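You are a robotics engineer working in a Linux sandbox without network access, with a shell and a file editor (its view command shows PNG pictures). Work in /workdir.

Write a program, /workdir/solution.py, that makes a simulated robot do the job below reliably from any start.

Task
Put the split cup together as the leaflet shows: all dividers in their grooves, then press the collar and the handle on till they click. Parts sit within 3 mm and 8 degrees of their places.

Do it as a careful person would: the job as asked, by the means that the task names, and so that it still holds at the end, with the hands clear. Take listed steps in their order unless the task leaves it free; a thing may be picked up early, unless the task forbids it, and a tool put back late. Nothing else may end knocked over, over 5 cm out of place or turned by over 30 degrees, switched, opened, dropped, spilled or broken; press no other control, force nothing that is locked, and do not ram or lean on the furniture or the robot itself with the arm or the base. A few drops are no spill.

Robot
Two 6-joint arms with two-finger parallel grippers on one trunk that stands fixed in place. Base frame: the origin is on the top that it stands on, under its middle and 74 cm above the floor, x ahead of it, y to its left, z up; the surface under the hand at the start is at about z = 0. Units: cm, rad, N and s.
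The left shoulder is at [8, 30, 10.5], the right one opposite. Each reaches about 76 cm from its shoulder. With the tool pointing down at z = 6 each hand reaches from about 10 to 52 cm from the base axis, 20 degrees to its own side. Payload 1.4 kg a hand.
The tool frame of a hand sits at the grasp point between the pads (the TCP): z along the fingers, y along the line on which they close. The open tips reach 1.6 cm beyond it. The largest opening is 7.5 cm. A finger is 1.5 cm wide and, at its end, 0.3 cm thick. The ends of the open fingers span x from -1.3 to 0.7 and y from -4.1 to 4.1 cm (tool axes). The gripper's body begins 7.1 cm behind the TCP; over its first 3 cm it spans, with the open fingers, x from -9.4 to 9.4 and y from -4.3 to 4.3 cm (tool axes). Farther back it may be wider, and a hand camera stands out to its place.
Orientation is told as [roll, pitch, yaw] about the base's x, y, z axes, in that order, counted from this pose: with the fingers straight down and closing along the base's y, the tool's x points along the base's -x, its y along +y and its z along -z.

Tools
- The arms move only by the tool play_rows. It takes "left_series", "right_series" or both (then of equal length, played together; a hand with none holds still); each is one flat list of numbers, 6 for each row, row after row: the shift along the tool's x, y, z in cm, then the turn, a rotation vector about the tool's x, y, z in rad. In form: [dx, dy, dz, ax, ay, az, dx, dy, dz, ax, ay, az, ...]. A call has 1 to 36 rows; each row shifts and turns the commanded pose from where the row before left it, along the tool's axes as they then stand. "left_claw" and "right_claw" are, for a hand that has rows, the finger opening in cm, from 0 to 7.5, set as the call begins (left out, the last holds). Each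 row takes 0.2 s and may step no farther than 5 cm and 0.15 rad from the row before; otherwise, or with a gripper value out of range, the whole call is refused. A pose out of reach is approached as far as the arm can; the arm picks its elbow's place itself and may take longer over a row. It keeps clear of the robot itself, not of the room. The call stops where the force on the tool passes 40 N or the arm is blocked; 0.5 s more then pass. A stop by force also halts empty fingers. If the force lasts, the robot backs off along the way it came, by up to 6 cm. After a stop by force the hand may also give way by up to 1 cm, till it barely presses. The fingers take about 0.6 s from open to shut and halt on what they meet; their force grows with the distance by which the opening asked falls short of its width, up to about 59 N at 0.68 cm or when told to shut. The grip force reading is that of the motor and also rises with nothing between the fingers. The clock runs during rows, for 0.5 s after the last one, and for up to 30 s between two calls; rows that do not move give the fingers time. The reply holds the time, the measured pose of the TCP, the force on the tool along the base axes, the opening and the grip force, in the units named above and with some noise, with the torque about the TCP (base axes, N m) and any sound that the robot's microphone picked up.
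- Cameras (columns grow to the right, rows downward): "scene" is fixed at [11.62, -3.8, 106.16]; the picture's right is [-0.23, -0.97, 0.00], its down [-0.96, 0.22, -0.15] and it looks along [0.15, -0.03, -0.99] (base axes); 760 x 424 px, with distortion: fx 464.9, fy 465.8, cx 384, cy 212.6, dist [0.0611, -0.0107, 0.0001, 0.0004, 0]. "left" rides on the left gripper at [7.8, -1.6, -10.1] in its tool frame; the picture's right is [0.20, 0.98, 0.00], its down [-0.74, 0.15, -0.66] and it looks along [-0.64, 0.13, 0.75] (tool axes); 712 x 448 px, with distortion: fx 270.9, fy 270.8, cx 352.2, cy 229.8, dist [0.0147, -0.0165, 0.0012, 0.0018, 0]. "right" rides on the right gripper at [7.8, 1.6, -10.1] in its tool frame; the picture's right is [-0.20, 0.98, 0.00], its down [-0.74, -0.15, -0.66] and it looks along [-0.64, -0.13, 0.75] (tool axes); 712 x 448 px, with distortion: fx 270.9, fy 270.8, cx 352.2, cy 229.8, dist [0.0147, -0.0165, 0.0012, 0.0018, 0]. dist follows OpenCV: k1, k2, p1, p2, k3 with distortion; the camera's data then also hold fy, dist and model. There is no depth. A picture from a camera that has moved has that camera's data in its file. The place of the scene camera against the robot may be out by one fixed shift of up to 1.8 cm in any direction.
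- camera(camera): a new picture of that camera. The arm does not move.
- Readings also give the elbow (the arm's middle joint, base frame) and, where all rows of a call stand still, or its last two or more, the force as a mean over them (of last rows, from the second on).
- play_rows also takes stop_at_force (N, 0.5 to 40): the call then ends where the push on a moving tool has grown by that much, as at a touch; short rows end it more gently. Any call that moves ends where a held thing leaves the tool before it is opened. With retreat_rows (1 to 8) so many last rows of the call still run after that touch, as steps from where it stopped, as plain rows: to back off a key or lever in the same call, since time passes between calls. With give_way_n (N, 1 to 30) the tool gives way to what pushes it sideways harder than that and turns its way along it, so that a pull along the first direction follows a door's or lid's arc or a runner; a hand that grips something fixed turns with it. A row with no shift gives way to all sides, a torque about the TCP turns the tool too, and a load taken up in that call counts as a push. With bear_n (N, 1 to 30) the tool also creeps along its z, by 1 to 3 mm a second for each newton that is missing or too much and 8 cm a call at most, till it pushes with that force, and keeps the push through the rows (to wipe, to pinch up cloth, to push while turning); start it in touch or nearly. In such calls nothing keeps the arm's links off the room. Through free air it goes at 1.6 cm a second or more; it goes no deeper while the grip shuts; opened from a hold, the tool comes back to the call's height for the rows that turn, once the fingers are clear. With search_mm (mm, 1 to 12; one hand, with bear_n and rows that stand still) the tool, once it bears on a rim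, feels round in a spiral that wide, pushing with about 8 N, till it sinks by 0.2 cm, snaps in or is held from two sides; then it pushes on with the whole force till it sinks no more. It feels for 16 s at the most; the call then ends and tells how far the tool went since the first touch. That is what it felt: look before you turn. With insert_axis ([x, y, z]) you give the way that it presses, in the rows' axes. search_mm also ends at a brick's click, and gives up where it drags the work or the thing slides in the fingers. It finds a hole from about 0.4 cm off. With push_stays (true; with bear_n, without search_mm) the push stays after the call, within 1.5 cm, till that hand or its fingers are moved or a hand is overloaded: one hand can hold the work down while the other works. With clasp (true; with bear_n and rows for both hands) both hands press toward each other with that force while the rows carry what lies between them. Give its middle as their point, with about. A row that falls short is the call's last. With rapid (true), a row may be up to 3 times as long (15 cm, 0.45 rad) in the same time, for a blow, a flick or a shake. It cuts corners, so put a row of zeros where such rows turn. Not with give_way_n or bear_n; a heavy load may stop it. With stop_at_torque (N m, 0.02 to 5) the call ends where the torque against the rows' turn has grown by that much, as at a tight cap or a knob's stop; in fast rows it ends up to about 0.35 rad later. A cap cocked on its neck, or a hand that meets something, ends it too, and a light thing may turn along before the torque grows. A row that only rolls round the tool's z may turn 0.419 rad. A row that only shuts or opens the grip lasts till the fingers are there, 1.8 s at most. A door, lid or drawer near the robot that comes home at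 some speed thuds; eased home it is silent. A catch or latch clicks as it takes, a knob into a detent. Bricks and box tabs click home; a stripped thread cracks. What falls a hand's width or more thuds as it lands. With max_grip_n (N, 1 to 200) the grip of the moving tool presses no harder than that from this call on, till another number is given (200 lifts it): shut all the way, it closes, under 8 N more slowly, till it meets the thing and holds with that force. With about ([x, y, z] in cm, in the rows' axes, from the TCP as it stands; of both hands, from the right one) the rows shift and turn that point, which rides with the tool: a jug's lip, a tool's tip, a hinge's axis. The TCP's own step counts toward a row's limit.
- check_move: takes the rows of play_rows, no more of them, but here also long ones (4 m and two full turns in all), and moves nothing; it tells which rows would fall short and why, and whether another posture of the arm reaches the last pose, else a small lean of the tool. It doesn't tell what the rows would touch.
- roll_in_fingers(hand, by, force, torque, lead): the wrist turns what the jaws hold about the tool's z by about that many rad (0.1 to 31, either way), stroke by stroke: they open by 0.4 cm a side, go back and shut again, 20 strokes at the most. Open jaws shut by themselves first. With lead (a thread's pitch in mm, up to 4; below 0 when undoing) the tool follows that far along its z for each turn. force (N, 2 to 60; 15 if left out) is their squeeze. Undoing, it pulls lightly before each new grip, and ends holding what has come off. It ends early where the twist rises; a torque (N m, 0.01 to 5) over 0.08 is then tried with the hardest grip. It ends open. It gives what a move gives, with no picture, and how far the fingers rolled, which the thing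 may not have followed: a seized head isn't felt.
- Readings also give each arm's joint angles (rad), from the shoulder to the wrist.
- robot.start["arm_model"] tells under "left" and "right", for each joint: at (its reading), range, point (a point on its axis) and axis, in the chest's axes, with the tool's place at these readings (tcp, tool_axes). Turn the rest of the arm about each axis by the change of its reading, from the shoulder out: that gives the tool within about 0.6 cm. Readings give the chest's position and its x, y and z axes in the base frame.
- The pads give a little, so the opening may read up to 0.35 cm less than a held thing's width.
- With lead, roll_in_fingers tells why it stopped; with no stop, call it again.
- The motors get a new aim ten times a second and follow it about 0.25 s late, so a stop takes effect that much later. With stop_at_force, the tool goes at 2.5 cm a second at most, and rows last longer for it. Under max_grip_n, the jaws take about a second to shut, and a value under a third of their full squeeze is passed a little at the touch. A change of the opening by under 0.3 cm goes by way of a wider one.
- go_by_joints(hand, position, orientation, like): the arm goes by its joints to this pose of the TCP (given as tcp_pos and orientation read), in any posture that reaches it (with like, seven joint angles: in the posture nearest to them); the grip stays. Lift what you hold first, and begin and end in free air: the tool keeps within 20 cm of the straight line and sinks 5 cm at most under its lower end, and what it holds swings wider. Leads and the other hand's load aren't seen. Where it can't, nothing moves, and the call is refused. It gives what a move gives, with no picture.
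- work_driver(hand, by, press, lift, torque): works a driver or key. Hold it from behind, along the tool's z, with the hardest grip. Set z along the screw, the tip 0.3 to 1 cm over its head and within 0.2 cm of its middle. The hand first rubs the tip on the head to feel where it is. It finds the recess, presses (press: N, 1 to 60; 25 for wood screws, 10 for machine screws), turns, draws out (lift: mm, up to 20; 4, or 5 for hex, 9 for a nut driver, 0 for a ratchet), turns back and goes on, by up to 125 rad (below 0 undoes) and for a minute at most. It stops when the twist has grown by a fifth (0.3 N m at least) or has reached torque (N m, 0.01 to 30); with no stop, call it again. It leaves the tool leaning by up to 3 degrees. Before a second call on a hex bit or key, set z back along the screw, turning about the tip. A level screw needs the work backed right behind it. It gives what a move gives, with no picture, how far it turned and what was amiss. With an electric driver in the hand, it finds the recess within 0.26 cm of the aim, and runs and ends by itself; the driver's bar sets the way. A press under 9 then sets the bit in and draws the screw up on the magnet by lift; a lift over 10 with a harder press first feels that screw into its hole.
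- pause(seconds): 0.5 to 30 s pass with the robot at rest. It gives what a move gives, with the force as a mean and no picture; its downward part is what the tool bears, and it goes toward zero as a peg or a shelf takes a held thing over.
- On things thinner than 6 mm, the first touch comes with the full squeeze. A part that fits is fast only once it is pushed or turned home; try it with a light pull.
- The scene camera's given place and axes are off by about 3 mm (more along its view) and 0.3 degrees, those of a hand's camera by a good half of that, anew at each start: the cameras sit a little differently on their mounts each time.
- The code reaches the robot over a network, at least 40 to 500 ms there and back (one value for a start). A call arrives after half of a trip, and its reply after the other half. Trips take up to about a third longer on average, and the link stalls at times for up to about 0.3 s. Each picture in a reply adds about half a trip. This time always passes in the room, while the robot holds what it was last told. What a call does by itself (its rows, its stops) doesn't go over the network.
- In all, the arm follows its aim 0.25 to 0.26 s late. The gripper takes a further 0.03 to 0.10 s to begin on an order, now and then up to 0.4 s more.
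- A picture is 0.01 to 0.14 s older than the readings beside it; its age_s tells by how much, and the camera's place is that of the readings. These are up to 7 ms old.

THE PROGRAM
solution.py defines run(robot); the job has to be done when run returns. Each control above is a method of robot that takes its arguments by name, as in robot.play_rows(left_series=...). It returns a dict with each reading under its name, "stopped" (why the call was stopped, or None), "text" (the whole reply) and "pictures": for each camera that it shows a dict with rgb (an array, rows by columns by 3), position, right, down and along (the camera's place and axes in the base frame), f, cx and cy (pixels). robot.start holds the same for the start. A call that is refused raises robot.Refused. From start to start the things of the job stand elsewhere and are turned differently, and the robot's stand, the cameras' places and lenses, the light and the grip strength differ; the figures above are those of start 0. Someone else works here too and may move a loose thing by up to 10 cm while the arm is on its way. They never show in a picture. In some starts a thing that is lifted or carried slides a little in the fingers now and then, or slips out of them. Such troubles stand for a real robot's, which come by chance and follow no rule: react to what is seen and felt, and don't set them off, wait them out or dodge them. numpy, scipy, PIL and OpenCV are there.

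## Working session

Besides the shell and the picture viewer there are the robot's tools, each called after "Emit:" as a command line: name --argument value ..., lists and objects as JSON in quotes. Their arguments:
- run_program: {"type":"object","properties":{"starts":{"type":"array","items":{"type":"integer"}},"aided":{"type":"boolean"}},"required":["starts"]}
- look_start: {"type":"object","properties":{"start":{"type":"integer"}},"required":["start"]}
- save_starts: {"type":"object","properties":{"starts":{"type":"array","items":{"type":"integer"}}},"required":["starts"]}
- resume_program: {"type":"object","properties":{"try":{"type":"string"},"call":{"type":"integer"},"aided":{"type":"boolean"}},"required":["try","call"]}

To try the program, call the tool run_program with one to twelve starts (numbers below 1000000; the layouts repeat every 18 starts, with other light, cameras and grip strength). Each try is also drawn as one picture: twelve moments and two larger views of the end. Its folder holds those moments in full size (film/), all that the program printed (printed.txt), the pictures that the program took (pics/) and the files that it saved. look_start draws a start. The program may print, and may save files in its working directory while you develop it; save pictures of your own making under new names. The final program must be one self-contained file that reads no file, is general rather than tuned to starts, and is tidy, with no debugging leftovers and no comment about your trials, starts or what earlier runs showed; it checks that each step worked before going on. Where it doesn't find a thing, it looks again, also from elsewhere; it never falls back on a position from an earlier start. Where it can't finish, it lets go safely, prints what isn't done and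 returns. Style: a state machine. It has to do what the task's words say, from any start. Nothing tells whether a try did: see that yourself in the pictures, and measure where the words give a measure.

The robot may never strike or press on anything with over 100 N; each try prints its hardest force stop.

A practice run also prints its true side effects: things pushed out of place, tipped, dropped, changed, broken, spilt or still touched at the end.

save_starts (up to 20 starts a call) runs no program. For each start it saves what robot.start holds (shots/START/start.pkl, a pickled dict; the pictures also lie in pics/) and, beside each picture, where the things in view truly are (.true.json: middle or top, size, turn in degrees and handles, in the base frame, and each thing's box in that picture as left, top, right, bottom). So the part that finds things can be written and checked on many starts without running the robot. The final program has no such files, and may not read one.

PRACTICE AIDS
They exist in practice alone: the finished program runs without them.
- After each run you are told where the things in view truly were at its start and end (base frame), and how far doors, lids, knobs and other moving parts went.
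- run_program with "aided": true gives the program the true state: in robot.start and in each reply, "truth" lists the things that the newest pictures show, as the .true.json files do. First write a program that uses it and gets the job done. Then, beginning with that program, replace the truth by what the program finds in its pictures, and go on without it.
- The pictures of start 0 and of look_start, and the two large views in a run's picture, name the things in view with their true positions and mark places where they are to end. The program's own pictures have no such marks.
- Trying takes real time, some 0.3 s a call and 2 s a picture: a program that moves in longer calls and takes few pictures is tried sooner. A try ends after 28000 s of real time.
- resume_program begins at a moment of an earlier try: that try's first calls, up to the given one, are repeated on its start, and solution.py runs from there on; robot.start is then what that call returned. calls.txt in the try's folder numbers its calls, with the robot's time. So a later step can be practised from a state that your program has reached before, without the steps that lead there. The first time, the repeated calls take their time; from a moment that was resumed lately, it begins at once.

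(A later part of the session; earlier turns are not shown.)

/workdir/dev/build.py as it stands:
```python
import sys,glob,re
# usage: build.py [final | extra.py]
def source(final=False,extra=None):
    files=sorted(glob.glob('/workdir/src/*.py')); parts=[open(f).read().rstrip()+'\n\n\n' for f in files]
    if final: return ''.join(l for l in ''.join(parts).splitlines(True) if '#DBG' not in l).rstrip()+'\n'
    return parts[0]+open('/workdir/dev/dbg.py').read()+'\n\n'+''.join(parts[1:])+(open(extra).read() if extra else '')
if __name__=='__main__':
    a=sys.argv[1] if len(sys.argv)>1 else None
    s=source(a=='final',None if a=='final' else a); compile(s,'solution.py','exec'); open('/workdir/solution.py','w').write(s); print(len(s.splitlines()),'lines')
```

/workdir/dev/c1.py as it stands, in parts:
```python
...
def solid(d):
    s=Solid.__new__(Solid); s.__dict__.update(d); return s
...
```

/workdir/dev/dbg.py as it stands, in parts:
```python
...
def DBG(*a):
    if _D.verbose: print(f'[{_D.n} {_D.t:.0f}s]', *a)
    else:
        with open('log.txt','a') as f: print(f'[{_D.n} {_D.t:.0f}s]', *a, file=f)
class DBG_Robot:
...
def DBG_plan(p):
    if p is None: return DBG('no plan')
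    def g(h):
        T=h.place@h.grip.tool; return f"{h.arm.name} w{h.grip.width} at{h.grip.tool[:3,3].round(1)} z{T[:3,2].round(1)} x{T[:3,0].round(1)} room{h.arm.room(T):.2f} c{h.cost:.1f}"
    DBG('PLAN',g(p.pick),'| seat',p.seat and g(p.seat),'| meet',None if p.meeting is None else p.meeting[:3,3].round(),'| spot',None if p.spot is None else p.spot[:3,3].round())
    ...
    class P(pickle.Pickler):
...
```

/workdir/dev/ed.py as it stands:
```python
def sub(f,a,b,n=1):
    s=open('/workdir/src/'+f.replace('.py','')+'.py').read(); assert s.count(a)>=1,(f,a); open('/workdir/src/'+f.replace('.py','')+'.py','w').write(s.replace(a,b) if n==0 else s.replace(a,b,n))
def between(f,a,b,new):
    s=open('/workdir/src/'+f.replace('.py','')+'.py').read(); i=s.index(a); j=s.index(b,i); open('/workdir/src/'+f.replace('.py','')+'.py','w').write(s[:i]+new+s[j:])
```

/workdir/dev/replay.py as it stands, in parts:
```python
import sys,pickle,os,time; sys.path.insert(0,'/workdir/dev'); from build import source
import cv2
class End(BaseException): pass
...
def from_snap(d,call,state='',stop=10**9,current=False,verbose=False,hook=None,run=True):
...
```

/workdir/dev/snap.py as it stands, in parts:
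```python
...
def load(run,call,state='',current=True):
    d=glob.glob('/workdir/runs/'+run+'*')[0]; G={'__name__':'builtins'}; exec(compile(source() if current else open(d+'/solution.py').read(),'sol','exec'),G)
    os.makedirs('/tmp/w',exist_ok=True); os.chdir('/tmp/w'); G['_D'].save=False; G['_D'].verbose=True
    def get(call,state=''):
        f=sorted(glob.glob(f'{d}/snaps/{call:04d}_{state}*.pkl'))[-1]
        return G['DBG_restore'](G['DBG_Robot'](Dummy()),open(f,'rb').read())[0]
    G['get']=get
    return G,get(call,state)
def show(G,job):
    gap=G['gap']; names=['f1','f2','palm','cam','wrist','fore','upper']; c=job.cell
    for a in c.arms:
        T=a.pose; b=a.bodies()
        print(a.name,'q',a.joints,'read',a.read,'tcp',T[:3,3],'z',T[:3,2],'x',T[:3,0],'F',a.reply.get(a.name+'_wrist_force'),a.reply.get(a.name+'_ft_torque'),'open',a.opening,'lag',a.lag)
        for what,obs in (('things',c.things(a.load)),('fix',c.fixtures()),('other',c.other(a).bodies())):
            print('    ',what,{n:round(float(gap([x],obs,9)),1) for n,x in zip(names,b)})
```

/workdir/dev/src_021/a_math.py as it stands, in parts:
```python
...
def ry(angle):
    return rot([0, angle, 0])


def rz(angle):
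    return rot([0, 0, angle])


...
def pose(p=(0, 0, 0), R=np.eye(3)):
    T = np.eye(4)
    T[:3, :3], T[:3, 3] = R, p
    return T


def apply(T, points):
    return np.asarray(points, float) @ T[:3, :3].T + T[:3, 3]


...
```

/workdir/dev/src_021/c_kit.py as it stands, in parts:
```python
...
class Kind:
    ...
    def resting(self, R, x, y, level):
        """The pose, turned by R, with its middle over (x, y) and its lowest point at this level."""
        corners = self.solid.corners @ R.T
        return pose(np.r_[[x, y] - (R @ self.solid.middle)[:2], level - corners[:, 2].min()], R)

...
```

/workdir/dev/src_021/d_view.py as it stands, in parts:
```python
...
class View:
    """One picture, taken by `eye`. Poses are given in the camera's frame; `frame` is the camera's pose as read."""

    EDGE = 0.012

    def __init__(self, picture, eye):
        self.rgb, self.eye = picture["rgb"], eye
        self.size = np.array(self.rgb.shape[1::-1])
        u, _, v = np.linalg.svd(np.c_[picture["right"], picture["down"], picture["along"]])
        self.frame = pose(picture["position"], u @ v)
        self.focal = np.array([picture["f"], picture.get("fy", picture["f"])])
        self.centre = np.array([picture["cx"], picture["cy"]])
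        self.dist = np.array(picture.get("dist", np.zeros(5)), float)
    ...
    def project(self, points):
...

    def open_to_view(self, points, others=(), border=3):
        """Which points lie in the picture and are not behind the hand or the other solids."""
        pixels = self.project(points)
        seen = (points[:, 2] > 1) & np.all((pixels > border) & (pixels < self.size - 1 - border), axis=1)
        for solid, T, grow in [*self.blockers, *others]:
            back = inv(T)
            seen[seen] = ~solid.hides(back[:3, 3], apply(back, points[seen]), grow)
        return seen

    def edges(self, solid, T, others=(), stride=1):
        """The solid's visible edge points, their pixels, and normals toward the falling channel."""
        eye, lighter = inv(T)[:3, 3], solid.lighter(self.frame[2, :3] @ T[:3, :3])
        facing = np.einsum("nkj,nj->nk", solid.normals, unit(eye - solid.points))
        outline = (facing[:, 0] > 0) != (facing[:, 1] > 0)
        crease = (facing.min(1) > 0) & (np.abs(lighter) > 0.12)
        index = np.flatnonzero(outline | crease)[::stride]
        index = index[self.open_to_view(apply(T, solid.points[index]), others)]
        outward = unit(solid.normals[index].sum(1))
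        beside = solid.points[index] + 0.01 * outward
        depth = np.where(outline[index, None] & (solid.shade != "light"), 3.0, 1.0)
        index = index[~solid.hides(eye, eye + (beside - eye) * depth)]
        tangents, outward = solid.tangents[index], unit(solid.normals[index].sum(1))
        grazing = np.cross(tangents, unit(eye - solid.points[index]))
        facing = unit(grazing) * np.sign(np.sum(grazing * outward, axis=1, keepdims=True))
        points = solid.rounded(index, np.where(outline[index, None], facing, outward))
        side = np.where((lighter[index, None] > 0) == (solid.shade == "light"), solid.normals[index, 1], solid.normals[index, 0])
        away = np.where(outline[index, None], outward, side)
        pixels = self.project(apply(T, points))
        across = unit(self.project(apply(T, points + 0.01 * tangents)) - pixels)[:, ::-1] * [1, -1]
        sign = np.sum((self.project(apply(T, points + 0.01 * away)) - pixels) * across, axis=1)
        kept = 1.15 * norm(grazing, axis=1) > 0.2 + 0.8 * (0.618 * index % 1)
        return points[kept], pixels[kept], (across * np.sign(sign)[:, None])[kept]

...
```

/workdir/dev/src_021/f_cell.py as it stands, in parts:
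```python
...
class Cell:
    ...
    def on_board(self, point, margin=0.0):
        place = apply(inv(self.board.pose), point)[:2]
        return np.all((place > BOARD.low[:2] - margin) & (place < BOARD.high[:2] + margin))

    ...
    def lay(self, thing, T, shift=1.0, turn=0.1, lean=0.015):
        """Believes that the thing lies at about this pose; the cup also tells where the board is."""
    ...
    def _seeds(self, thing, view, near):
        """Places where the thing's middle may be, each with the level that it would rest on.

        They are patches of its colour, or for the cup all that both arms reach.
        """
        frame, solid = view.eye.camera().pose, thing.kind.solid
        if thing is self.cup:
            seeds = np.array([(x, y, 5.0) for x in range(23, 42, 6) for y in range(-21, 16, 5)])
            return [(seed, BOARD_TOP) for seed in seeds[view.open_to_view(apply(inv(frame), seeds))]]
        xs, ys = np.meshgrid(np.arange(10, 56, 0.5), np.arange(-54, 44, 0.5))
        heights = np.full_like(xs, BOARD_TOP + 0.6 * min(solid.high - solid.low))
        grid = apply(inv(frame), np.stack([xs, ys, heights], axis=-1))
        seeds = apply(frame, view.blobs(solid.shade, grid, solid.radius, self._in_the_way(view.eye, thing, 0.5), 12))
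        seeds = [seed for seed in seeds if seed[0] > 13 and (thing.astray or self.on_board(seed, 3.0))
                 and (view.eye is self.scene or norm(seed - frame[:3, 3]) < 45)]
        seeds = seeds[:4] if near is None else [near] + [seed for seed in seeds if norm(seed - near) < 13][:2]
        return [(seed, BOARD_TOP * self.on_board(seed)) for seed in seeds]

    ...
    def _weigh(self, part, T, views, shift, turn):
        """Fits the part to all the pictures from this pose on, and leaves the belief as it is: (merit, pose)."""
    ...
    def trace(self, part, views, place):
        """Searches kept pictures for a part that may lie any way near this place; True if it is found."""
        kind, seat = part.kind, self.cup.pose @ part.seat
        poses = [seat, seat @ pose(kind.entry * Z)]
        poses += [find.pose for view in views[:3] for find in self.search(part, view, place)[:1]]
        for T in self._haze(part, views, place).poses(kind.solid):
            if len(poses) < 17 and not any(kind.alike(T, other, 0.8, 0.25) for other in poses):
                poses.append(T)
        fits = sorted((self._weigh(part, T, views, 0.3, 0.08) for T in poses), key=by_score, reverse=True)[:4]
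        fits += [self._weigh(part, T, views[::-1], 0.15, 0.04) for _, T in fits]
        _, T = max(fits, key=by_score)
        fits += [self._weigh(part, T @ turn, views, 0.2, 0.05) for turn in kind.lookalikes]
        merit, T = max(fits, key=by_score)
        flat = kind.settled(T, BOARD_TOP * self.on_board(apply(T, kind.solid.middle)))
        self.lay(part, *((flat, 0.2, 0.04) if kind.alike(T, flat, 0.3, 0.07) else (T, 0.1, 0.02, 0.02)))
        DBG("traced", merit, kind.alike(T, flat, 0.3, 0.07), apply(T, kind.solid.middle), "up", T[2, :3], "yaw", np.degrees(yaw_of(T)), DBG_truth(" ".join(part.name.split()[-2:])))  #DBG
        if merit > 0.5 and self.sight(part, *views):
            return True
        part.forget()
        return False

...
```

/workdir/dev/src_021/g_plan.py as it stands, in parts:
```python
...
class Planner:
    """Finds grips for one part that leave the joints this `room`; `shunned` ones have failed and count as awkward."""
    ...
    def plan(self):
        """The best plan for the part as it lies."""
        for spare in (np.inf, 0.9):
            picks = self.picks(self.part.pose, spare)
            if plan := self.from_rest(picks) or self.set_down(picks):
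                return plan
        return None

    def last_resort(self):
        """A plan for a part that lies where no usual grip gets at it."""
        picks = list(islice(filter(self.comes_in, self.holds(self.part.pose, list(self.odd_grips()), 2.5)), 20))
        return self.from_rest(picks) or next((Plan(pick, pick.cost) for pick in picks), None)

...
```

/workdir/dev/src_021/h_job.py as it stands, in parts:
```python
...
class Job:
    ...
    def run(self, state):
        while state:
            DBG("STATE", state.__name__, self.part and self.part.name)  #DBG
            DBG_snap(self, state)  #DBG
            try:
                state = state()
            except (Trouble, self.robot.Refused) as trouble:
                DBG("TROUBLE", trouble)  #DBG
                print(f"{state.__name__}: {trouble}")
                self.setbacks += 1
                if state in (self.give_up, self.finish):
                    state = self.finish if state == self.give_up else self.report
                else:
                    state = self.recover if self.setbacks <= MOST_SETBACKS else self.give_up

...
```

```bash
cd /workdir/dev; cat > /tmp/e1.py <<'E'
import sys; sys.path.insert(0,'/workdir/dev')
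from ed import *
sub('d_view','''        kept = 1.15 * norm(grazing, axis=1) > 0.2 + 0.8 * (0.618 * index % 1)
''','''        kept = (1.15 * norm(grazing, axis=1) > 0.2 + 0.8 * (0.618 * index % 1)) & self._inside(pixels)
''')
sub('d_view','''    def open_to_view(self, points, others=(), border=3):
        """Which points lie in the picture and are not behind the hand or the other solids."""
        pixels = self.project(points)
        seen = (points[:, 2] > 1) & np.all((pixels > border) & (pixels < self.size - 1 - border), axis=1)
''','''    def _inside(self, pixels):
        return np.all((pixels > self.BORDER) & (pixels < self.size - 1 - self.BORDER), axis=1)

    def open_to_view(self, points, others=()):
        """Which points lie in the picture and are not behind the hand or the other solids."""
        seen = (points[:, 2] > 1) & self._inside(self.project(points))
''')
sub('d_view','    EDGE = 0.012\n','    EDGE, BORDER = 0.012, 3\n')
E
python3 /tmp/e1.py; grep -n "border" ../src/*.py | grep -v BORDER_REP
cat > /tmp/t1.py <<'E'
import sys; sys.path.insert(0,'/workdir/dev')
from replay import *
import time
t=time.time()
def hook(G):
    old=G['Cell'].trace
    def trace(self,part,views,place):
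        G['TR']=(self,part,views,place); raise End('got')
    G['Cell'].trace=trace; G['oldtrace']=old
G,job=from_snap('/workdir/runs/021_start52',383,'find',current=True,hook=hook)
import numpy as np
cell,part,views,place=G['TR']; globals().update({k:v for k,v in G.items() if not k.startswith('__')})
print(len(views),place)
seat=cell.cup.pose@part.seat
for h in (2.15,1.6,1.0):
  for a in (0.35,0.7,1.0,1.3):
    lead=pose(part.kind.lead)
    T=seat@pose(h*Z)@lead@pose(R=ry(a))@inv(lead)
    m,F=cell._weigh(part,T,views,0.3,0.08)
    print(h,a,apply(T,part.kind.solid.middle),round(m,2),apply(F,part.kind.solid.middle),F[2,:3])
print(time.time()-t)
E
python3 /tmp/t1.py 2>&1 | grep -v "^\[.*trace " | tail -20
```

```text
replay: got
5 [ 29.1  -20.28   3.8 ]
2.15 0.35 [ 29.09 -20.41   6.84] 0.12 [ 29.09 -20.41   6.84] [-0.34 -0.    0.94]
2.15 0.7 [ 29.09 -20.29   6.14] 0.17 [ 28.62 -20.38   6.14] [-0.65  0.01  0.76]
2.15 1.0 [ 29.08 -20.     5.61] 0.61 [ 28.88 -19.59   5.67] [-0.82  0.01  0.57]
2.15 1.3 [ 29.08 -19.57   5.18] 0.17 [ 29.18 -19.36   5.39] [-0.94  0.08  0.33]
1.6 0.35 [ 29.09 -20.41   6.29] 0.13 [ 29.09 -20.41   6.29] [-0.34 -0.    0.94]
1.6 0.7 [ 29.09 -20.29   5.59] 0.52 [ 29.11 -19.94   5.58] [-0.74  0.06  0.67]
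1.6 1.0 [ 29.08 -20.     5.06] 0.67 [ 29.04 -19.6    5.45] [-0.84 -0.01  0.54]
1.6 1.3 [ 29.08 -19.57   4.63] 0.15 [ 29.29 -19.15   4.85] [-0.95  0.08  0.29]
1.0 0.35 [ 29.09 -20.41   5.69] 0.13 [ 29.09 -20.41   5.69] [-0.34 -0.    0.94]
1.0 0.7 [ 29.08 -20.29   4.99] 0.52 [ 29.29 -20.01   5.34] [-0.73  0.06  0.68]
1.0 1.0 [ 29.08 -20.     4.46] 0.67 [ 29.11 -19.62   5.32] [-0.84  0.    0.55]
1.0 1.3 [ 29.08 -19.57   4.03] 0.15 [ 29.35 -18.94   4.36] [-0.95  0.07  0.31]
9.30571722984314
```

```bash
cd /workdir/dev; cat > /tmp/e2.py <<'E'
import sys; sys.path.insert(0,'/workdir/dev')
from ed import *
sub('f_cell','''        kind, seat = part.kind, self.cup.pose @ part.seat
        poses = [seat, seat @ pose(kind.entry * Z)]
''','''        kind, seat, lead = part.kind, self.cup.pose @ part.seat, pose(part.kind.lead)
        poses = [seat, seat @ pose(kind.entry * Z)]
        poses += [seat @ lead @ pose(0.75 * kind.entry * Z, ry(tip)) @ inv(lead) for tip in (0.4, 0.7, 1.0)]
''')
sub('f_cell','len(poses) < 17','len(poses) < 20')
sub('h_job','''            except (Trouble, self.robot.Refused) as trouble:
                DBG("TROUBLE", trouble)  #DBG
''','''            except Exception as trouble:
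                DBG("TROUBLE", trouble, "" if isinstance(trouble, Trouble) else "EXC " + __import__("traceback").format_exc())  #DBG
''')
E
python3 /tmp/e2.py
cat > /tmp/t1.py <<'E'
import sys; sys.path.insert(0,'/workdir/dev')
from replay import *
import time
t=time.time()
G,job=from_snap('/workdir/runs/021_start52',383,'find',current=True,verbose=True)
print(time.time()-t)
E
python3 /tmp/t1.py 2>&1 | grep -v "   [lrk]:" | cut -c1-250| tail -20;  grep -a "TROUBLE\|INJECT\|PLAN\|traced\|no plan\|STATE accept\|resort\|GONE\|LOOKAL" ../runs/021_start68/log.txt | cut -c1-200 | tail -30
```

```text
[383 0s] STATE find handle
[394 601s]    search kept:handle 0.45 (array([ 29.64, -19.61,   3.63]), 81, array([0.51, 0.  , 0.86]))
[394 601s]    search kept:handle 0.38 (array([ 30.45, -20.75,   3.63]), -89, array([0.51, 0.  , 0.86]))
[394 601s]    search kept:handle 0.40 (array([ 27.16, -18.34,   3.63]), -9, array([0.51, 0.  , 0.86]))
[394 601s]    trace 0.62 [ 29.1 -19.6   5.5] up [-0.82 -0.    0.57] yaw -92 [0.37 0.71 0.55 0.73 0.75] (92, 125, 108, 141, 149)
[394 601s]    trace 0.58 [ 28.9 -19.6   5.6] up [-0.82  0.01  0.57] yaw -91 [0.44 0.61 0.42 0.73 0.72] (93, 127, 120, 144, 152)
[394 601s]    trace 0.34 [ 30.4 -20.8   3.6] up [ 0.54 -0.03  0.84] yaw -87 [0.36 0.6  0.18 0.45 0.22] (90, 93, 108, 108, 118)
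[394 601s]    trace 0.66 [ 29.1 -19.6   5.5] up [-0.83 -0.    0.55] yaw -91 [0.78 0.77 0.58 0.79 0.36] (149, 141, 116, 124, 100)
[394 601s]    trace 0.65 [ 29.  -19.6   5.5] up [-0.83 -0.    0.56] yaw -91 [0.77 0.77 0.58 0.79 0.35] (149, 140, 118, 124, 102)
[394 601s]    trace 0.33 [ 29.7 -19.6   3.6] up [ 0.51 -0.02  0.86] yaw 81 [0.3  0.34 0.29 0.3  0.54] (95, 96, 91, 90, 80)
[394 601s]    trace 0.49 [ 29.  -19.6   5.5] up [0.84 0.   0.54] yaw 90 [0.44 0.47 0.59 0.49 0.52] (92, 110, 100, 119, 128)
[394 601s] traced 0.6553435756363272 False [ 29.05 -19.61   5.47] up [-0.83 -0.    0.55] yaw -91.3685187845974 [([29.4, -19.7, 5.5], -90.0, 57)]
[394 601s] [('collar', array([ 29.  , -11.55,   8.65])), ('handle', array([ 29.04, -19.59,   5.47]))]
[394 601s] checked h=0.00 [-0.43  0.    1.99] [ 0.6 56.6 -1.2] sd [0.05 0.04 0.04] [0.5 0.5 0.4] inhand 
[394 601s] STATE make_plan handle
[394 601s] PLAN right w1.6 at[2.1 0.  1.7] z[ 0.   0.7 -0.7] x[0.  0.7 0.7] room0.40 c0.3 | seat right w1.6 at[2.1 0.  1.7] z[ 0.  -0.2 -1. ] x[-0.   1.  -0.2] room0.17 c0.7 | meet None | spot None
[394 601s] STATE pick handle
replay: diverged at 395: camera ['camera'] vs play_rows ['right_series', 'right_claw']
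21.02241325378418
[29 74s] PLAN right w0.28 at[0.3 0.  8.9] z[ 0.   0.5 -0.9] x[-0.  -0.9 -0.5] room0.27 c0.2 | seat right w0.28 at[0.3 0.  8.9] z[ 0.   0.5 -0.9] x[-0.  -0.9 -0.5] room0.32 c0.2 | meet None | spot None
[70 121s] STATE accept first tall divider
[70 121s] PLAN left w0.28 at[-0.3  0.   9.9] z[-0.  -0.5 -0.9] x[ 0.   0.9 -0.5] room0.31 c0.1 | seat left w0.28 at[-0.3  0.   9.9] z[-0.  -0.5 -0.9] x[ 0.   0.9 -0.5] room0.23 c0.7 | meet None | spot
[123 182s] STATE accept second tall divider
[123 182s] PLAN left w0.28 at[-0.3  0.   8.9] z[-0.  -0.5 -0.9] x[ 0.   0.9 -0.5] room0.29 c0.1 | seat left w0.28 at[-0.3  0.   8.9] z[-0.  -0.5 -0.9] x[ 0.   0.9 -0.5] room0.21 c1.1 | meet None | spo
[173 233s] STATE accept first short divider
[173 233s] PLAN left w0.28 at[-0.3  0.   8.9] z[-0.  -0.5 -0.9] x[ 0.   0.9 -0.5] room0.37 c0.1 | seat left w0.28 at[-0.3  0.   8.9] z[-0.  -0.5 -0.9] x[ 0.   0.9 -0.5] room0.25 c1.0 | meet None | spo
[190 260s] INJECTED DROP second short divider bring chest axes: [[1.0, 0.0, 0.0], [0.0, 1.0, 0.0], [0.0, 0.0, 1.0]]
[190 260s] TROUBLE the left arm was stopped on its way
[204 295s] traced 0.05502468456585759 False [26.06 -7.96  6.72] up [-0. -0.  1.] yaw -90.37848353839343 [([6.0, 13.1, 0.2], 43.0, 90), ([32.0, -8.0, 6.7], -90.0, 0)]
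[222 347s] TROUBLE the second short divider is not to be seen
[235 379s] traced 0.047860295308437245 False [3.67 9.29 4.86] up [ 0.57  0.82 -0.08] yaw -97.98281674218146 [([6.0, 13.1, 0.2], 43.0, 90), ([32.0, -8.0, 6.7], -90.0, 0)]
[253 430s] TROUBLE the second short divider is not to be seen
[266 462s] traced 0.046565144261266546 False [4.23 9.03 4.94] up [-0.6  -0.8  -0.07] yaw 81.00667495539298 [([6.0, 13.1, 0.2], 43.0, 90), ([32.0, -8.0, 6.7], -90.0, 0)]
[284 514s] TROUBLE the second short divider is not to be seen
[297 546s] traced 0.05724571048152719 False [ 4.02 10.59  3.99] up [ 0.4   0.91 -0.01] yaw -93.30073522331223 [([6.0, 13.1, 0.2], 43.0, 90), ([32.0, -8.0, 6.7], -90.0, 0)]
[315 600s] TROUBLE the second short divider is not to be seen
[328 631s] traced 0.05326692230658084 False [3.47 8.71 5.13] up [-0.54 -0.82 -0.2 ] yaw 68.37575138824528 [([6.0, 13.1, 0.2], 43.0, 90), ([32.0, -8.0, 6.7], -90.0, 0)]
[346 685s] TROUBLE the second short divider is not to be seen
[359 718s] traced 0.07239139225053866 False [ 4.23 10.43  3.78] up [0.36 0.93 0.01] yaw -91.5596542583579 [([6.0, 13.1, 0.2], 43.0, 90), ([32.0, -8.0, 6.7], -90.0, 0)]
[377 772s] TROUBLE the second short divider is not to be seen
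```

```bash
cd /workdir/dev; sed -n '/^\[190 /,/^\[236 /p' ../runs/021_start68/log.txt | grep -av "   [lrk]:" | cut -c1-200 | head -50; grep -n "camera" ../runs/021_start68/calls.txt | sed -n '/^19[0-9]/,/^23[0-9]/p' | cut -c1-80 | head -40; cat pv.py
```

```text
[190 260s] INJECTED DROP second short divider bring chest axes: [[1.0, 0.0, 0.0], [0.0, 1.0, 0.0], [0.0, 0.0, 1.0]]
[190 260s] !! left test drop []
[190 260s] TROUBLE the left arm was stopped on its way
[190 260s] STATE recover second short divider
[191 262s] STATE lost second short divider
[192 263s] STATE find second short divider
[204 295s]    search kept:second short divider 0.00 None
[204 295s]    search kept:second short divider 0.00 None
[204 295s]    search kept:second short divider 0.00 None
[204 295s] traced 0.05502468456585759 False [26.06 -7.96  6.72] up [-0. -0.  1.] yaw -90.37848353839343 [([6.0, 13.1, 0.2], 43.0, 90), ([32.0, -8.0, 6.7], -90.0, 0)]
[206 309s]    s:cup                  merit 0.80 n 440 mis 0 [ 0.    0.01 -0.01] [ 0. -0.  0.]  
[206 309s]    search scene:second short divider 0.00 None
[208 315s]    search right:second short divider 0.00 None
[210 320s]    search right:second short divider 0.00 None
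[213 328s]    search left:second short divider 0.00 None
[216 335s]    search right:second short divider 0.00 None
[219 341s]    search left:second short divider 0.00 None
[222 347s]    search right:second short divider 0.00 None
[222 347s] TROUBLE the second short divider is not to be seen
[222 347s] STATE recover second short divider
[224 347s] STATE find second short divider
[235 379s]    search kept:second short divider 0.00 None
[235 379s]    search kept:second short divider 0.00 None
[235 379s]    search kept:second short divider 0.00 None
[235 379s] traced 0.047860295308437245 False [3.67 9.29 4.86] up [ 0.57  0.82 -0.08] yaw -97.98281674218146 [([6.0, 13.1, 0.2], 43.0, 90), ([32.0, -8.0, 6.7], -90.0, 0)]
[237 392s]    s:cup                  merit 0.80 n 440 mis 0 [ 0.01  0.01 -0.03] [ 0. -0.  0.]  
[237 392s]    search scene:second short divider 0.00 None
[239 398s]    search right:second short divider 0.00 None
[241 403s]    search right:second short divider 0.00 None
[244 411s]    search left:second short divider 0.00 None
[247 418s]    search right:second short divider 0.00 None
[250 424s]    search left:second short divider 0.00 None
[253 430s]    search right:second short divider 0.00 None
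[253 430s] TROUBLE the second short divider is not to be seen
[253 430s] STATE recover second short divider
[255 430s] STATE find second short divider
[266 462s]    search kept:second short divider 0.00 None
[266 462s]    search kept:second short divider 0.00 None
[266 462s]    search kept:second short divider 0.00 None
[266 462s] traced 0.046565144261266546 False [4.23 9.03 4.94] up [-0.6  -0.8  -0.07] yaw 81.00667495539298 [([6.0, 13.1, 0.2], 43.0, 90), ([32.0, -8.0, 6.7], -90.0, 0)]
[268 476s]    s:cup                  merit 0.80 n 440 mis 0 [ 0.01  0.01 -0.04] [ 0. -0.  0.]  
[268 476s]    search scene:second short divider 0.00 None
[270 482s]    search right:second short divider 0.00 None
[272 487s]    search right:second short divider 0.00 None
[275 495s]    search left:second short divider 0.00 None
[278 502s]    search right:second short divider 0.00 None
[281 508s]    search left:second short divider 0.00 None
[284 514s]    search right:second short divider 0.00 None
[284 514s] TROUBLE the second short divider is not to be seen
[284 514s] STATE recover second short divider
195:195 272.0 s camera
197:197 277.2 s camera
199:199 282.4 s camera
202:202 291.8 s camera
204:204 295.0 s camera
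206:206 309.0 s camera
208:208 315.0 s camera
210:210 319.9 s camera
213:213 328.2 s camera
216:216 335.5 s camera
219:219 341.1 s camera
222:222 346.8 s camera
223:223 348.3 s camera
224:224 348.5 s camera
226:226 354.5 s camera
228:228 361.1 s camera
230:230 367.1 s camera
import sys,pickle,cv2,numpy as np
# usage: pv.py run call call ...  -> /tmp/a.png (hand pictures turned upright)
import glob
d=glob.glob('/workdir/runs/'+sys.argv[1]+'*')[0]; st,log=pickle.load(open(d+'/calls.pkl','rb')); first=int(open(d+'/log.txt').readline()[1:].split()[0]); ims=[]
for c in sys.argv[2:]:
    n,k,r=log[int(c)-1-first]; nm,p=list(r['pictures'].items())[0]; im=cv2.imdecode(p['png'],1)[:,:,::-1]
    im=cv2.resize(im if nm=='scene' else im[::-1,::-1],(712,448)); im=np.clip(255*(im/255.)**.8,0,255).astype(np.uint8); cv2.putText(im,f'{c} {nm}',(4,16),0,.6,(0,255,255),2); ims.append(im)
    print(c,[(x['name'],x['centre'],x.get('yaw'),x.get('tilt')) for x in r.get('truth') or [] if not any(w in x['name'] for w in('shirt','board','leaflet'))])
if len(ims)>1:
    if len(ims)%2: ims.append(ims[0]*0)
    ims=[np.vstack([np.hstack(ims[j:j+2]) for j in range(0,len(ims),2)])]
cv2.imwrite('/tmp/a.png',ims[0])
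```

```bash
cd /workdir/dev; python3 pv.py 021_start68 195 199 204 206 | cut -c1-200; cat > /tmp/t2.py <<'E'
import sys; sys.path.insert(0,'/workdir/dev')
from snap import *
G,job=load('021_start68',192,'find'); print(job.part.last_place); show(G,job)
j=G['get'](190,'recover'); show(G,j)
E
python3 /tmp/t2.py | cut -c1-250; sed -n '/^\[173 /,/^\[190 /p' ../runs/021_start68/log.txt | grep -av "   [lrk]:" | cut -c1-260
```

```text
195 [('tall divider', [30.4, -8.0, 7.6], -90.0, 0), ('tall divider', [28.7, -8.1, 7.6], -90.0, 0), ('short divider', [6.0, 13.1, 0.2], 43.0, 90), ('short divider', [32.0, -8.0, 6.7], -90.0, 0), ('spou
199 [('tall divider', [30.4, -8.0, 7.6], -90.0, 0), ('tall divider', [28.7, -8.1, 7.6], -90.0, 0), ('short divider', [6.0, 13.1, 0.2], 43.0, 90), ('short divider', [32.0, -8.0, 6.7], -90.0, 0), ('spou
204 [('tall divider', [30.4, -8.0, 7.6], -90.0, 0), ('tall divider', [28.7, -8.1, 7.6], -90.0, 0), ('short divider', [6.0, 13.1, 0.2], 43.0, 90), ('short divider', [32.0, -8.0, 6.7], -90.0, 0), ('spou
206 [('tall divider', [30.4, -8.0, 7.6], -90.0, 0), ('tall divider', [28.7, -8.1, 7.6], -90.0, 0), ('short divider', [6.0, 13.1, 0.2], 43.0, 90), ('short divider', [32.0, -8.0, 6.7], -90.0, 0), ('spou
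[23.12 -0.61 21.26]
left q [-1.06  0.02 -0.35 -0.27 -0.13 -0.48] read [-1.05  0.02 -0.36 -0.31 -0.14 -0.49] tcp [22.46 -0.05 28.58] z [ 0.16 -0.56 -0.81] x [ 0.07  0.83 -0.56] F [-0.4, 0.8, -1.5] [-0.03, 0.04, -0.01] open 0.02 lag [-0.06  0.01  0.01]
     things {'f1': 9.0, 'f2': 9.0, 'palm': 9.0, 'cam': 9.0, 'wrist': 9.0, 'fore': 9.0, 'upper': 9.0}
     fix {'f1': 9.0, 'f2': 9.0, 'palm': 7.4, 'cam': 9.0, 'wrist': 5.5, 'fore': 5.7, 'upper': 5.4}
     other {'f1': 9.0, 'f2': 9.0, 'palm': 9.0, 'cam': 9.0, 'wrist': 9.0, 'fore': 9.0, 'upper': 9.0}
right q [-0.22 -0.25 -0.09 -0.31  0.02  0.01] read [-0.2  -0.25 -0.09 -0.37  0.02  0.04] tcp [ 32.94 -35.66  28.03] z [ 0.59 -0.11 -0.8 ] x [-0.78  0.16 -0.6 ] F [-1.0, 0.9, -1.8] [0.02, -0.03, -0.01] open 7.52 lag [-0.05  0.17  0.28]
     things {'f1': 9.0, 'f2': 9.0, 'palm': 9.0, 'cam': 9.0, 'wrist': 9.0, 'fore': 9.0, 'upper': 5.8}
     fix {'f1': 9.0, 'f2': 9.0, 'palm': 9.0, 'cam': 9.0, 'wrist': 9.0, 'fore': 9.0, 'upper': 4.7}
     other {'f1': 9.0, 'f2': 9.0, 'palm': 9.0, 'cam': 9.0, 'wrist': 9.0, 'fore': 9.0, 'upper': 9.0}
left q [-1.07 -0.04 -0.16 -0.4  -0.13 -0.48] read [-1.05 -0.04 -0.17 -0.44 -0.14 -0.49] tcp [22.37 -0.05 25.59] z [ 0.16 -0.56 -0.82] x [ 0.07  0.83 -0.55] F [-0.6, 1.6, -1.0] [-0.02, 0.04, -0.02] open 0.02 lag [0. 0. 0.]
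     things {'f1': 9.0, 'f2': 9.0, 'palm': 9.0, 'cam': 9.0, 'wrist': 9.0, 'fore': 9.0, 'upper': 9.0}
     fix {'f1': 9.0, 'f2': 9.0, 'palm': 7.4, 'cam': 9.0, 'wrist': 5.4, 'fore': 5.5, 'upper': 5.3}
     other {'f1': 9.0, 'f2': 9.0, 'palm': 9.0, 'cam': 9.0, 'wrist': 9.0, 'fore': 9.0, 'upper': 9.0}
right q [-0.22 -0.25 -0.09 -0.31  0.02  0.01] read [-0.2  -0.25 -0.09 -0.37  0.02  0.04] tcp [ 32.94 -35.66  28.03] z [ 0.59 -0.11 -0.8 ] x [-0.78  0.16 -0.6 ] F [-1.0, 0.9, -1.8] [0.02, -0.03, -0.01] open 7.52 lag [-0.05  0.17  0.28]
     things {'f1': 9.0, 'f2': 9.0, 'palm': 9.0, 'cam': 9.0, 'wrist': 9.0, 'fore': 9.0, 'upper': 5.8}
     fix {'f1': 9.0, 'f2': 9.0, 'palm': 9.0, 'cam': 9.0, 'wrist': 9.0, 'fore': 9.0, 'upper': 4.7}
     other {'f1': 9.0, 'f2': 9.0, 'palm': 9.0, 'cam': 9.0, 'wrist': 9.0, 'fore': 9.0, 'upper': 9.0}
[173 233s] checked h=0.00 [0.07 0.06 0.02] [ 0.3 -0.2 -0. ] sd [0.14 0.1  0.07] [0.7 1.  0.7] inhand 
[173 233s] STATE accept first short divider
[173 233s] STATE choose first short divider
[173 233s] STATE make_plan second short divider
[173 233s] PLAN left w0.28 at[-0.3  0.   8.9] z[-0.  -0.5 -0.9] x[ 0.   0.9 -0.5] room0.37 c0.1 | seat left w0.28 at[-0.3  0.   8.9] z[-0.  -0.5 -0.9] x[ 0.   0.9 -0.5] room0.25 c1.0 | meet None | spot None
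[173 233s] STATE pick second short divider
[174 238s] freeing fingers left 1
[185 252s] grasped [-0.02  0.   -0.04 -0.   -0.    0.  ] left lag [ 0.    0.05 -0.02] F [-1.44, 0.03, -0.55] open 0.18 grip 56.8
[186 253s] lifted left lag [-0.04  0.01  0.05] F [-1.6, 0.7, -1.7] open 0.2 grip 57.0
[187 253s] STATE bring second short divider
[190 260s] INJECTED DROP second short divider bring chest axes: [[1.0, 0.0, 0.0], [0.0, 1.0, 0.0], [0.0, 0.0, 1.0]]
```

View /tmp/a.png

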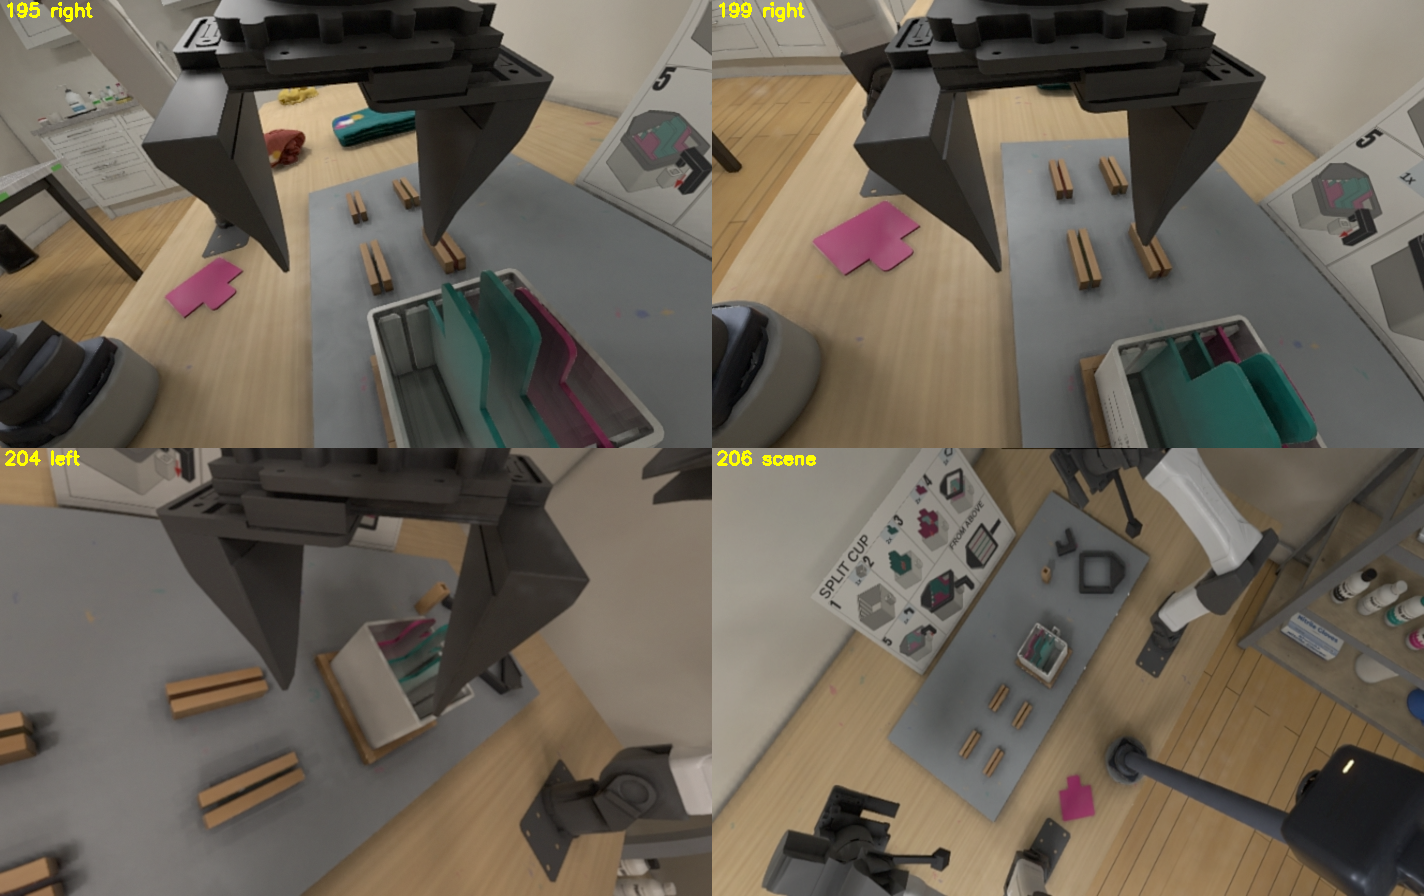

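```bash
cd /workdir/dev; cat > /tmp/e3.py <<'E'
import sys; sys.path.insert(0,'/workdir/dev')
from ed import *
sub('f_cell','''        xs, ys = np.meshgrid(np.arange(10, 56, 0.5), np.arange(-54, 44, 0.5))
''','''        xs, ys = np.meshgrid(np.arange(-3 if thing.astray else 10, 56, 0.5), np.arange(-54, 44, 0.5))
''')
sub('f_cell','''        seeds = [seed for seed in seeds if seed[0] > 13 and (thing.astray or self.on_board(seed, 3.0))
                 and (view.eye is self.scene or norm(seed - frame[:3, 3]) < 45)]
''','''        feet = np.array([(3, 0), *(arm.shoulder[:2] for arm in self.arms)])
        seeds = [seed for seed in seeds if seed[0] > 0 and norm(seed[:2] - feet, axis=1).min() > 9
                 and (thing.astray or self.on_board(seed, 3.0))
                 and (view.eye is self.scene or norm(seed - frame[:3, 3]) < 45)]
''')
E
python3 /tmp/e3.py
cat > /tmp/t1.py <<'E'
import sys; sys.path.insert(0,'/workdir/dev')
from replay import *
import time
t=time.time()
G,job=from_snap('/workdir/runs/021_start68',192,'find',current=True,verbose=True)
print(time.time()-t)
globals().update({k:v for k,v in G.items() if not k.startswith('__')})
c=job.cell; p=job.part
for yaw in (43,133,223,313):
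    T=p.kind.resting(rz(radians(yaw))@p.kind.rests[0],6,13.1,0); c.lay(p,T,.1,.02)
    t=time.time(); P=Planner(c,p); pl=P.plan(); DBG_plan(pl); print(time.time()-t)
E
python3 /tmp/t1.py 2>&1 | grep -v "   [lrk]:" | cut -c1-250| tail -20
```

```text
[192 0s] STATE find second short divider
[204 295s]    search kept:second short divider 0.00 None
[204 295s]    search kept:second short divider 0.00 None
[204 295s]    search kept:second short divider 0.00 None
[204 295s] traced 0.05427262709880909 False [ 4.39 10.6   3.45] up [0.38 0.93 0.01] yaw -87.82425531204173 [([6.0, 13.1, 0.2], 43.0, 90), ([32.0, -8.0, 6.7], -90.0, 0)]
[206 309s]    s:cup                  merit 0.80 n 440 mis 0 [ 0.    0.01 -0.01] [ 0. -0.  0.]  
[206 309s]    search scene:second short divider 0.91 (array([ 5.3 , 13.06,  0.14]), 42, array([0., 1., 0.]))
replay: diverged at 206: play_rows ['right_series', 'right_claw'] vs play_rows ['left_series', 'left_claw']
16.884172677993774
[206 309s] no plan
0.1608872413635254
[206 309s] PLAN left w3.12 at[0.  1.7 7.6] z[-0.2 -0.2 -1. ] x[ 0.7  0.7 -0.3] room0.46 c1.3 | seat right w0.28 at[0.3 0.  8.9] z[-0.   0.5 -0.9] x[-0.  -0.9 -0.5] room0.34 c0.9 | meet [29. 16. 10.] | spot None
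0.28926539421081543
[206 309s] PLAN left w6.4 at[-3.5  1.7  3.2] z[-0.4 -0.3 -0.9] x[ 0.6  0.6 -0.5] room0.43 c1.2 | seat right w0.28 at[0.3 0.  8.9] z[-0.   0.5 -0.9] x[-0.  -0.9 -0.5] room0.34 c0.9 | meet [27. 16.  9.] | spot None
0.48470401763916016
[206 309s] no plan
0.15469789505004883
```

```bash
cd /workdir/dev; grep -a "TROUBLE\|INJECT\|PLAN\|traced\|no plan\|STATE accept\|resort\|GONE\|LOOKAL" ../runs/021_start67/log.txt | cut -c1-200 | tail -32
cat > /tmp/t3.py <<'E'
import sys; sys.path.insert(0,'/workdir/dev')
from snap import *
import time
G,job=load('021_start67',58,'make_plan')
globals().update({k:v for k,v in G.items() if not k.startswith('__')})
c=job.cell; p=job.part
print(p.pose)
for k in range(4):
    t=time.time(); P=Planner(c,p,room=0.035); pl=P.last_resort(); DBG_plan(pl); print(time.time()-t)
G,job=load('021_start68',192,'find')
globals().update({k:v for k,v in G.items() if not k.startswith('__')})
c=job.cell; p=job.part
for yaw in (43,313):
    T=p.kind.resting(rz(radians(yaw))@p.kind.rests[0],6,13.1,0); c.lay(p,T,.1,.02)
    t=time.time(); P=Planner(c,p,room=0.035); pl=P.last_resort(); DBG_plan(pl); print(time.time()-t)
E
python3 /tmp/t3.py | cut -c1-250
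```

```text
[29 81s] PLAN right w0.28 at[0.3 0.  8.9] z[-0.   0.5 -0.9] x[ 0.  -0.9 -0.5] room0.26 c0.2 | seat right w0.28 at[0.3 0.  8.9] z[-0.   0.5 -0.9] x[ 0.  -0.9 -0.5] room0.31 c0.2 | meet None | spot None
[44 104s] INJECTED DROP first tall divider bring chest axes: [[1.0, 0.0, 0.0], [0.0, 1.0, 0.0], [0.0, 0.0, 1.0]]
[44 104s] TROUBLE the right arm was stopped on its way
[58 135s] traced 0.8586560455969684 False [31.49  1.15  3.33] up [ 0.11  0.99 -0.05] yaw 70.25093622244462 [([31.1, 0.9, 3.3], -111.0, 92), ([33.5, 18.0, 7.2], -90.0, 0)]
[58 135s] last resort
[58 135s] no plan
[58 135s] TROUBLE no grip gets at the first tall divider
[72 177s] traced 0.8486816138640699 False [31.46  1.15  3.32] up [ 0.11  0.99 -0.05] yaw 70.31380063999306 [([31.1, 0.9, 3.3], -111.0, 92), ([33.5, 18.0, 7.2], -90.0, 0)]
[72 177s] last resort
[72 177s] no plan
[72 177s] TROUBLE no grip gets at the first tall divider
[86 219s] traced 0.8474032407840789 False [31.44  1.17  3.32] up [ 0.11  0.99 -0.05] yaw 70.37573566316482 [([31.1, 0.9, 3.3], -111.0, 92), ([33.5, 18.0, 7.2], -90.0, 0)]
[86 219s] last resort
[86 219s] PLAN left w6.4 at[4.1 1.3 3.2] z[ 0.   0.2 -1. ] x[-0.3 -0.9 -0.2] room0.05 c2.5 | seat right w0.28 at[0.3 0.  9.9] z[-0.   0.5 -0.9] x[ 0.  -0.9 -0.5] room0.31 c0.2 | meet [30.  7. 16.] | s
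[98 253s] TROUBLE the fingers did not shut on the first tall divider as they should
[101 254s] last resort
[101 254s] no plan
[101 254s] TROUBLE no grip gets at the first tall divider
[115 283s] traced 0.8553012347029952 False [31.25  0.69  3.29] up [-0.11 -0.99 -0.05] yaw -107.33337916263991 [([30.9, 0.3, 3.3], -108.0, 92), ([33.5, 18.0, 7.2], -90.0, 0)]
[115 283s] last resort
[115 283s] no plan
[115 283s] TROUBLE no grip gets at the first tall divider
[129 326s] traced 0.8561876408603095 False [31.25  0.69  3.28] up [ 0.11  0.99 -0.05] yaw 72.66542227469195 [([30.9, 0.3, 3.3], -108.0, 92), ([33.5, 18.0, 7.2], -90.0, 0)]
[129 326s] last resort
[129 326s] no plan
[129 326s] TROUBLE no grip gets at the first tall divider
[[ 0.34  0.01  0.94 26.4 ]
 [ 0.94 -0.12 -0.33  2.94]
 [ 0.11  0.99 -0.05  3.62]
 [ 0.    0.    0.    1.  ]]
[58 0s] no plan
1.121546745300293
[58 0s] PLAN left w6.4 at[4.7 1.2 3.2] z[-0.1 -0.  -1. ] x[-0.3 -0.9  0. ] room0.18 c2.1 | seat right w0.28 at[0.3 0.  8.9] z[-0.   0.5 -0.9] x[ 0.  -0.9 -0.5] room0.31 c0.2 | meet [29.  3. 10.] | spot None
1.3561136722564697
[58 0s] no plan
1.063467025756836
[58 0s] no plan
1.0192842483520508
[192 0s] no plan
0.738990306854248
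[192 0s] no plan
0.6857976913452148
```

```bash
cd /workdir/dev; python3 build.py final; awk 'length>120 {print FILENAME": "FNR": "length": "$0}' ../src/*.py | grep -v "#DBG"; python3 names.py ../solution.py | grep -v "unused local"; python3 names.py ../solution.py | grep "unused local" | head -30; python3 -m pyflakes ../solution.py 2>&1 | head
```

```text
2260 lines
../src/b_solid.py: 72: 122:             self._lighter[key] = self._light(0, sky) - self._light(1, sky) if self.creases else np.zeros(len(self.points))
../src/c_kit.py: 11: 122:     end = prism([(x, -y), (a - cut, cut - b), (a, corner - b), (a, b - corner), (a - cut, b - cut), (x, y)], 2, 0, height)
../src/c_kit.py: 12: 123:     side = prism([(-x, y), (cut - a, b - cut), (corner - a, b), (a - corner, b), (a - cut, b - cut), (x, y)], 2, 0, height)
../src/c_kit.py: 23: 126:     return pieces + [box(4.3, 5.0, -0.89, 0.89, 2.18, 5.0), box(6.0, 6.39, -0.89, 0.89, 2.18, 5.0), cheek, mirrored(cheek, 1)]
../src/d_view.py: 36: 128:         self.channels = {"light": grey, "dark": -np.maximum.reduce([r, g, b]), "teal": (g + b) / 2 - r, "pink": (r + b) / 2 - g}
../src/d_view.py: 81: 129:         side = np.where((lighter[index, None] > 0) == (solid.shade == "light"), solid.normals[index, 1], solid.normals[index, 0])
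../src/d_view.py: 151: 129:         return np.clip((0.8 - self.channels[shade] / np.median(self.channels[shade])) / 0.2, 0, 1) * (1 - np.maximum(teal, pink))
../src/d_view.py: 215: 129:         values = cv2.remap(cv2.blur(self.channels[shade], (3, 3)), self.project(grid).astype(np.float32), None, cv2.INTER_LINEAR)
../src/e_arm.py: 285: 122:             self.reply = self._listen(self.robot.play_rows(**{self.name + "_series": np.ravel(rows).tolist()}, **options))
../src/f_cell.py: 95: 123:         for blur, keep, strides in ((2.0, 1500, [1.0] * 12), (1.0, 500, [0.6] * 30), (0.6, 200, [0.3] * 40 + [0.15] * 30)):
../src/f_cell.py: 273: 136:         slid += [slide(1.0 if rank < 2 else 0.92, on_ray(kind.resting(rz(yaw) @ rest, 0, 0, level), seed), 2 + 0.25 * kind.solid.radius)
../src/f_cell.py: 277: 130:         slid = [max((slide(weight, kind.turned(T, turn), 1.0, self._landmarks(thing)) for turn in (-0.09, 0, 0.09)), key=by_score)
../src/f_cell.py: 292: 123:                     if any(gap([(kind.solid, shifted(T, 0.8 * way))], taken, 0.0) > -0.3 for way in (0 * X, X, -X, Y, -Y)))
../src/f_cell.py: 310: 123:         """Each picture votes for the spots that show the part's shade, unless a known thing has it, and against others."""
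../src/f_cell.py: 335: 127:         taken = any(solid is part.kind.solid and part.kind.alike(found, other, 0.8, 0.2) for solid, other in self.things(part))
../src/f_cell.py: 362: 124:         own, *others = (self._weigh(part, part.pose @ turn, views, 0.15, 0.03)[0] for turn in (HERE, *part.kind.lookalikes))
../src/f_cell.py: 474: 121:                 stack[:, :3, :3], stack[:, :3, 3] = VIEW_AXES, target - stretch * distance * directions - VIEW_AXES @ eye
../src/g_plan.py: 41: 125:         self.seatings = [hold for T in self.seats for hold in self.holds(T, self.kind.seating, self.kind.entry + HOVER, 0.5)]
../src/g_plan.py: 70: 122:         """Grips from above that are slid and tipped at random from the usual ones, and whose pads still meet the part."""
../src/g_plan.py: 109: 127:             if min(gap(one + two + [(self.kind.solid, places[k])], self.obstacles), gap(one[4:], two), gap(one, two[4:])) >= 3:
../src/g_plan.py: 162: 122:                 downs = (self.hold(pick.arm, pick.grip, spot, 2.5) for pick in picks if from_above(spot @ pick.grip.tool))
../src/g_plan.py: 190: 125:         self.seatings += filter(None, (self.hold(arm, held.grip, seat, self.kind.entry + HOVER, 0.5) for seat in self.seats))
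../src/h_job.py: 74: 133:         for wish, distance in (((0.1, 0.6 * toward, -0.8), 27), ((0.65, 0.3 * toward, -0.7), 22), ((-0.2, 0.6 * toward, -0.75), 22)):
../src/h_job.py: 89: 121:         """Takes one picture after another of this place, each from a new side. The place may be changed between them."""
../src/h_job.py: 107: 127:                 if any(find.merit + other.merit > 0.95 and part.kind.alike(find.pose, other.pose, 2.0, 0.3) for other in good):
../src/h_job.py: 127: 124:         views = [standpoint.keep(view) for standpoint, view in zip(cell.standpoints, self._close_views(place, 22, subject))]
../src/h_job.py: 214: 132:         slacks = [cell.lying(part, part.pose, shift, turn, lean) for shift, turn, lean in ((0.03, 0.005, 0.003), (0.6, 0.12, 0.03))]
../src/h_job.py: 439: 123:         if not (arm.steer(self._wiggle(size, depth)) if size else self._sink(arm, *np.array([1, 2, 3, 4, 4]) * depth / 4)):
../src/h_job.py: 544: 121:             self.shunned += [hold.grip.number for hold in (self.plan.pick, self.plan.seat) if hold and self.setbacks > 1]
unused globals ['HOLDER', '_', 'run', 'tool_axes']
unused methods []
unused attrs set()
unused local y0 box
unused local y1 box
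unused local z0 box
unused local z1 box
unused local outline prism
unused local axis prism
unused local most __init__
unused local first _sample_edges
unused local B alike
unused local middle alike
unused local a _rows
unused local b _rows
unused local T fixtures
unused local but things
unused local grow _in_the_way
unused local back _in_the_way
unused local self look
unused local view look
unused local self lying
unused local feet _seeds
unused local lead trace
unused local self clearance
unused local self displaced
unused local offsets displaced
unused local screens vantages
unused local spare picks
unused local closed choose
unused local self _sink
unused local depth _wiggle
unused local to_tool _wiggle
python3.13: No module named pyflakes
```

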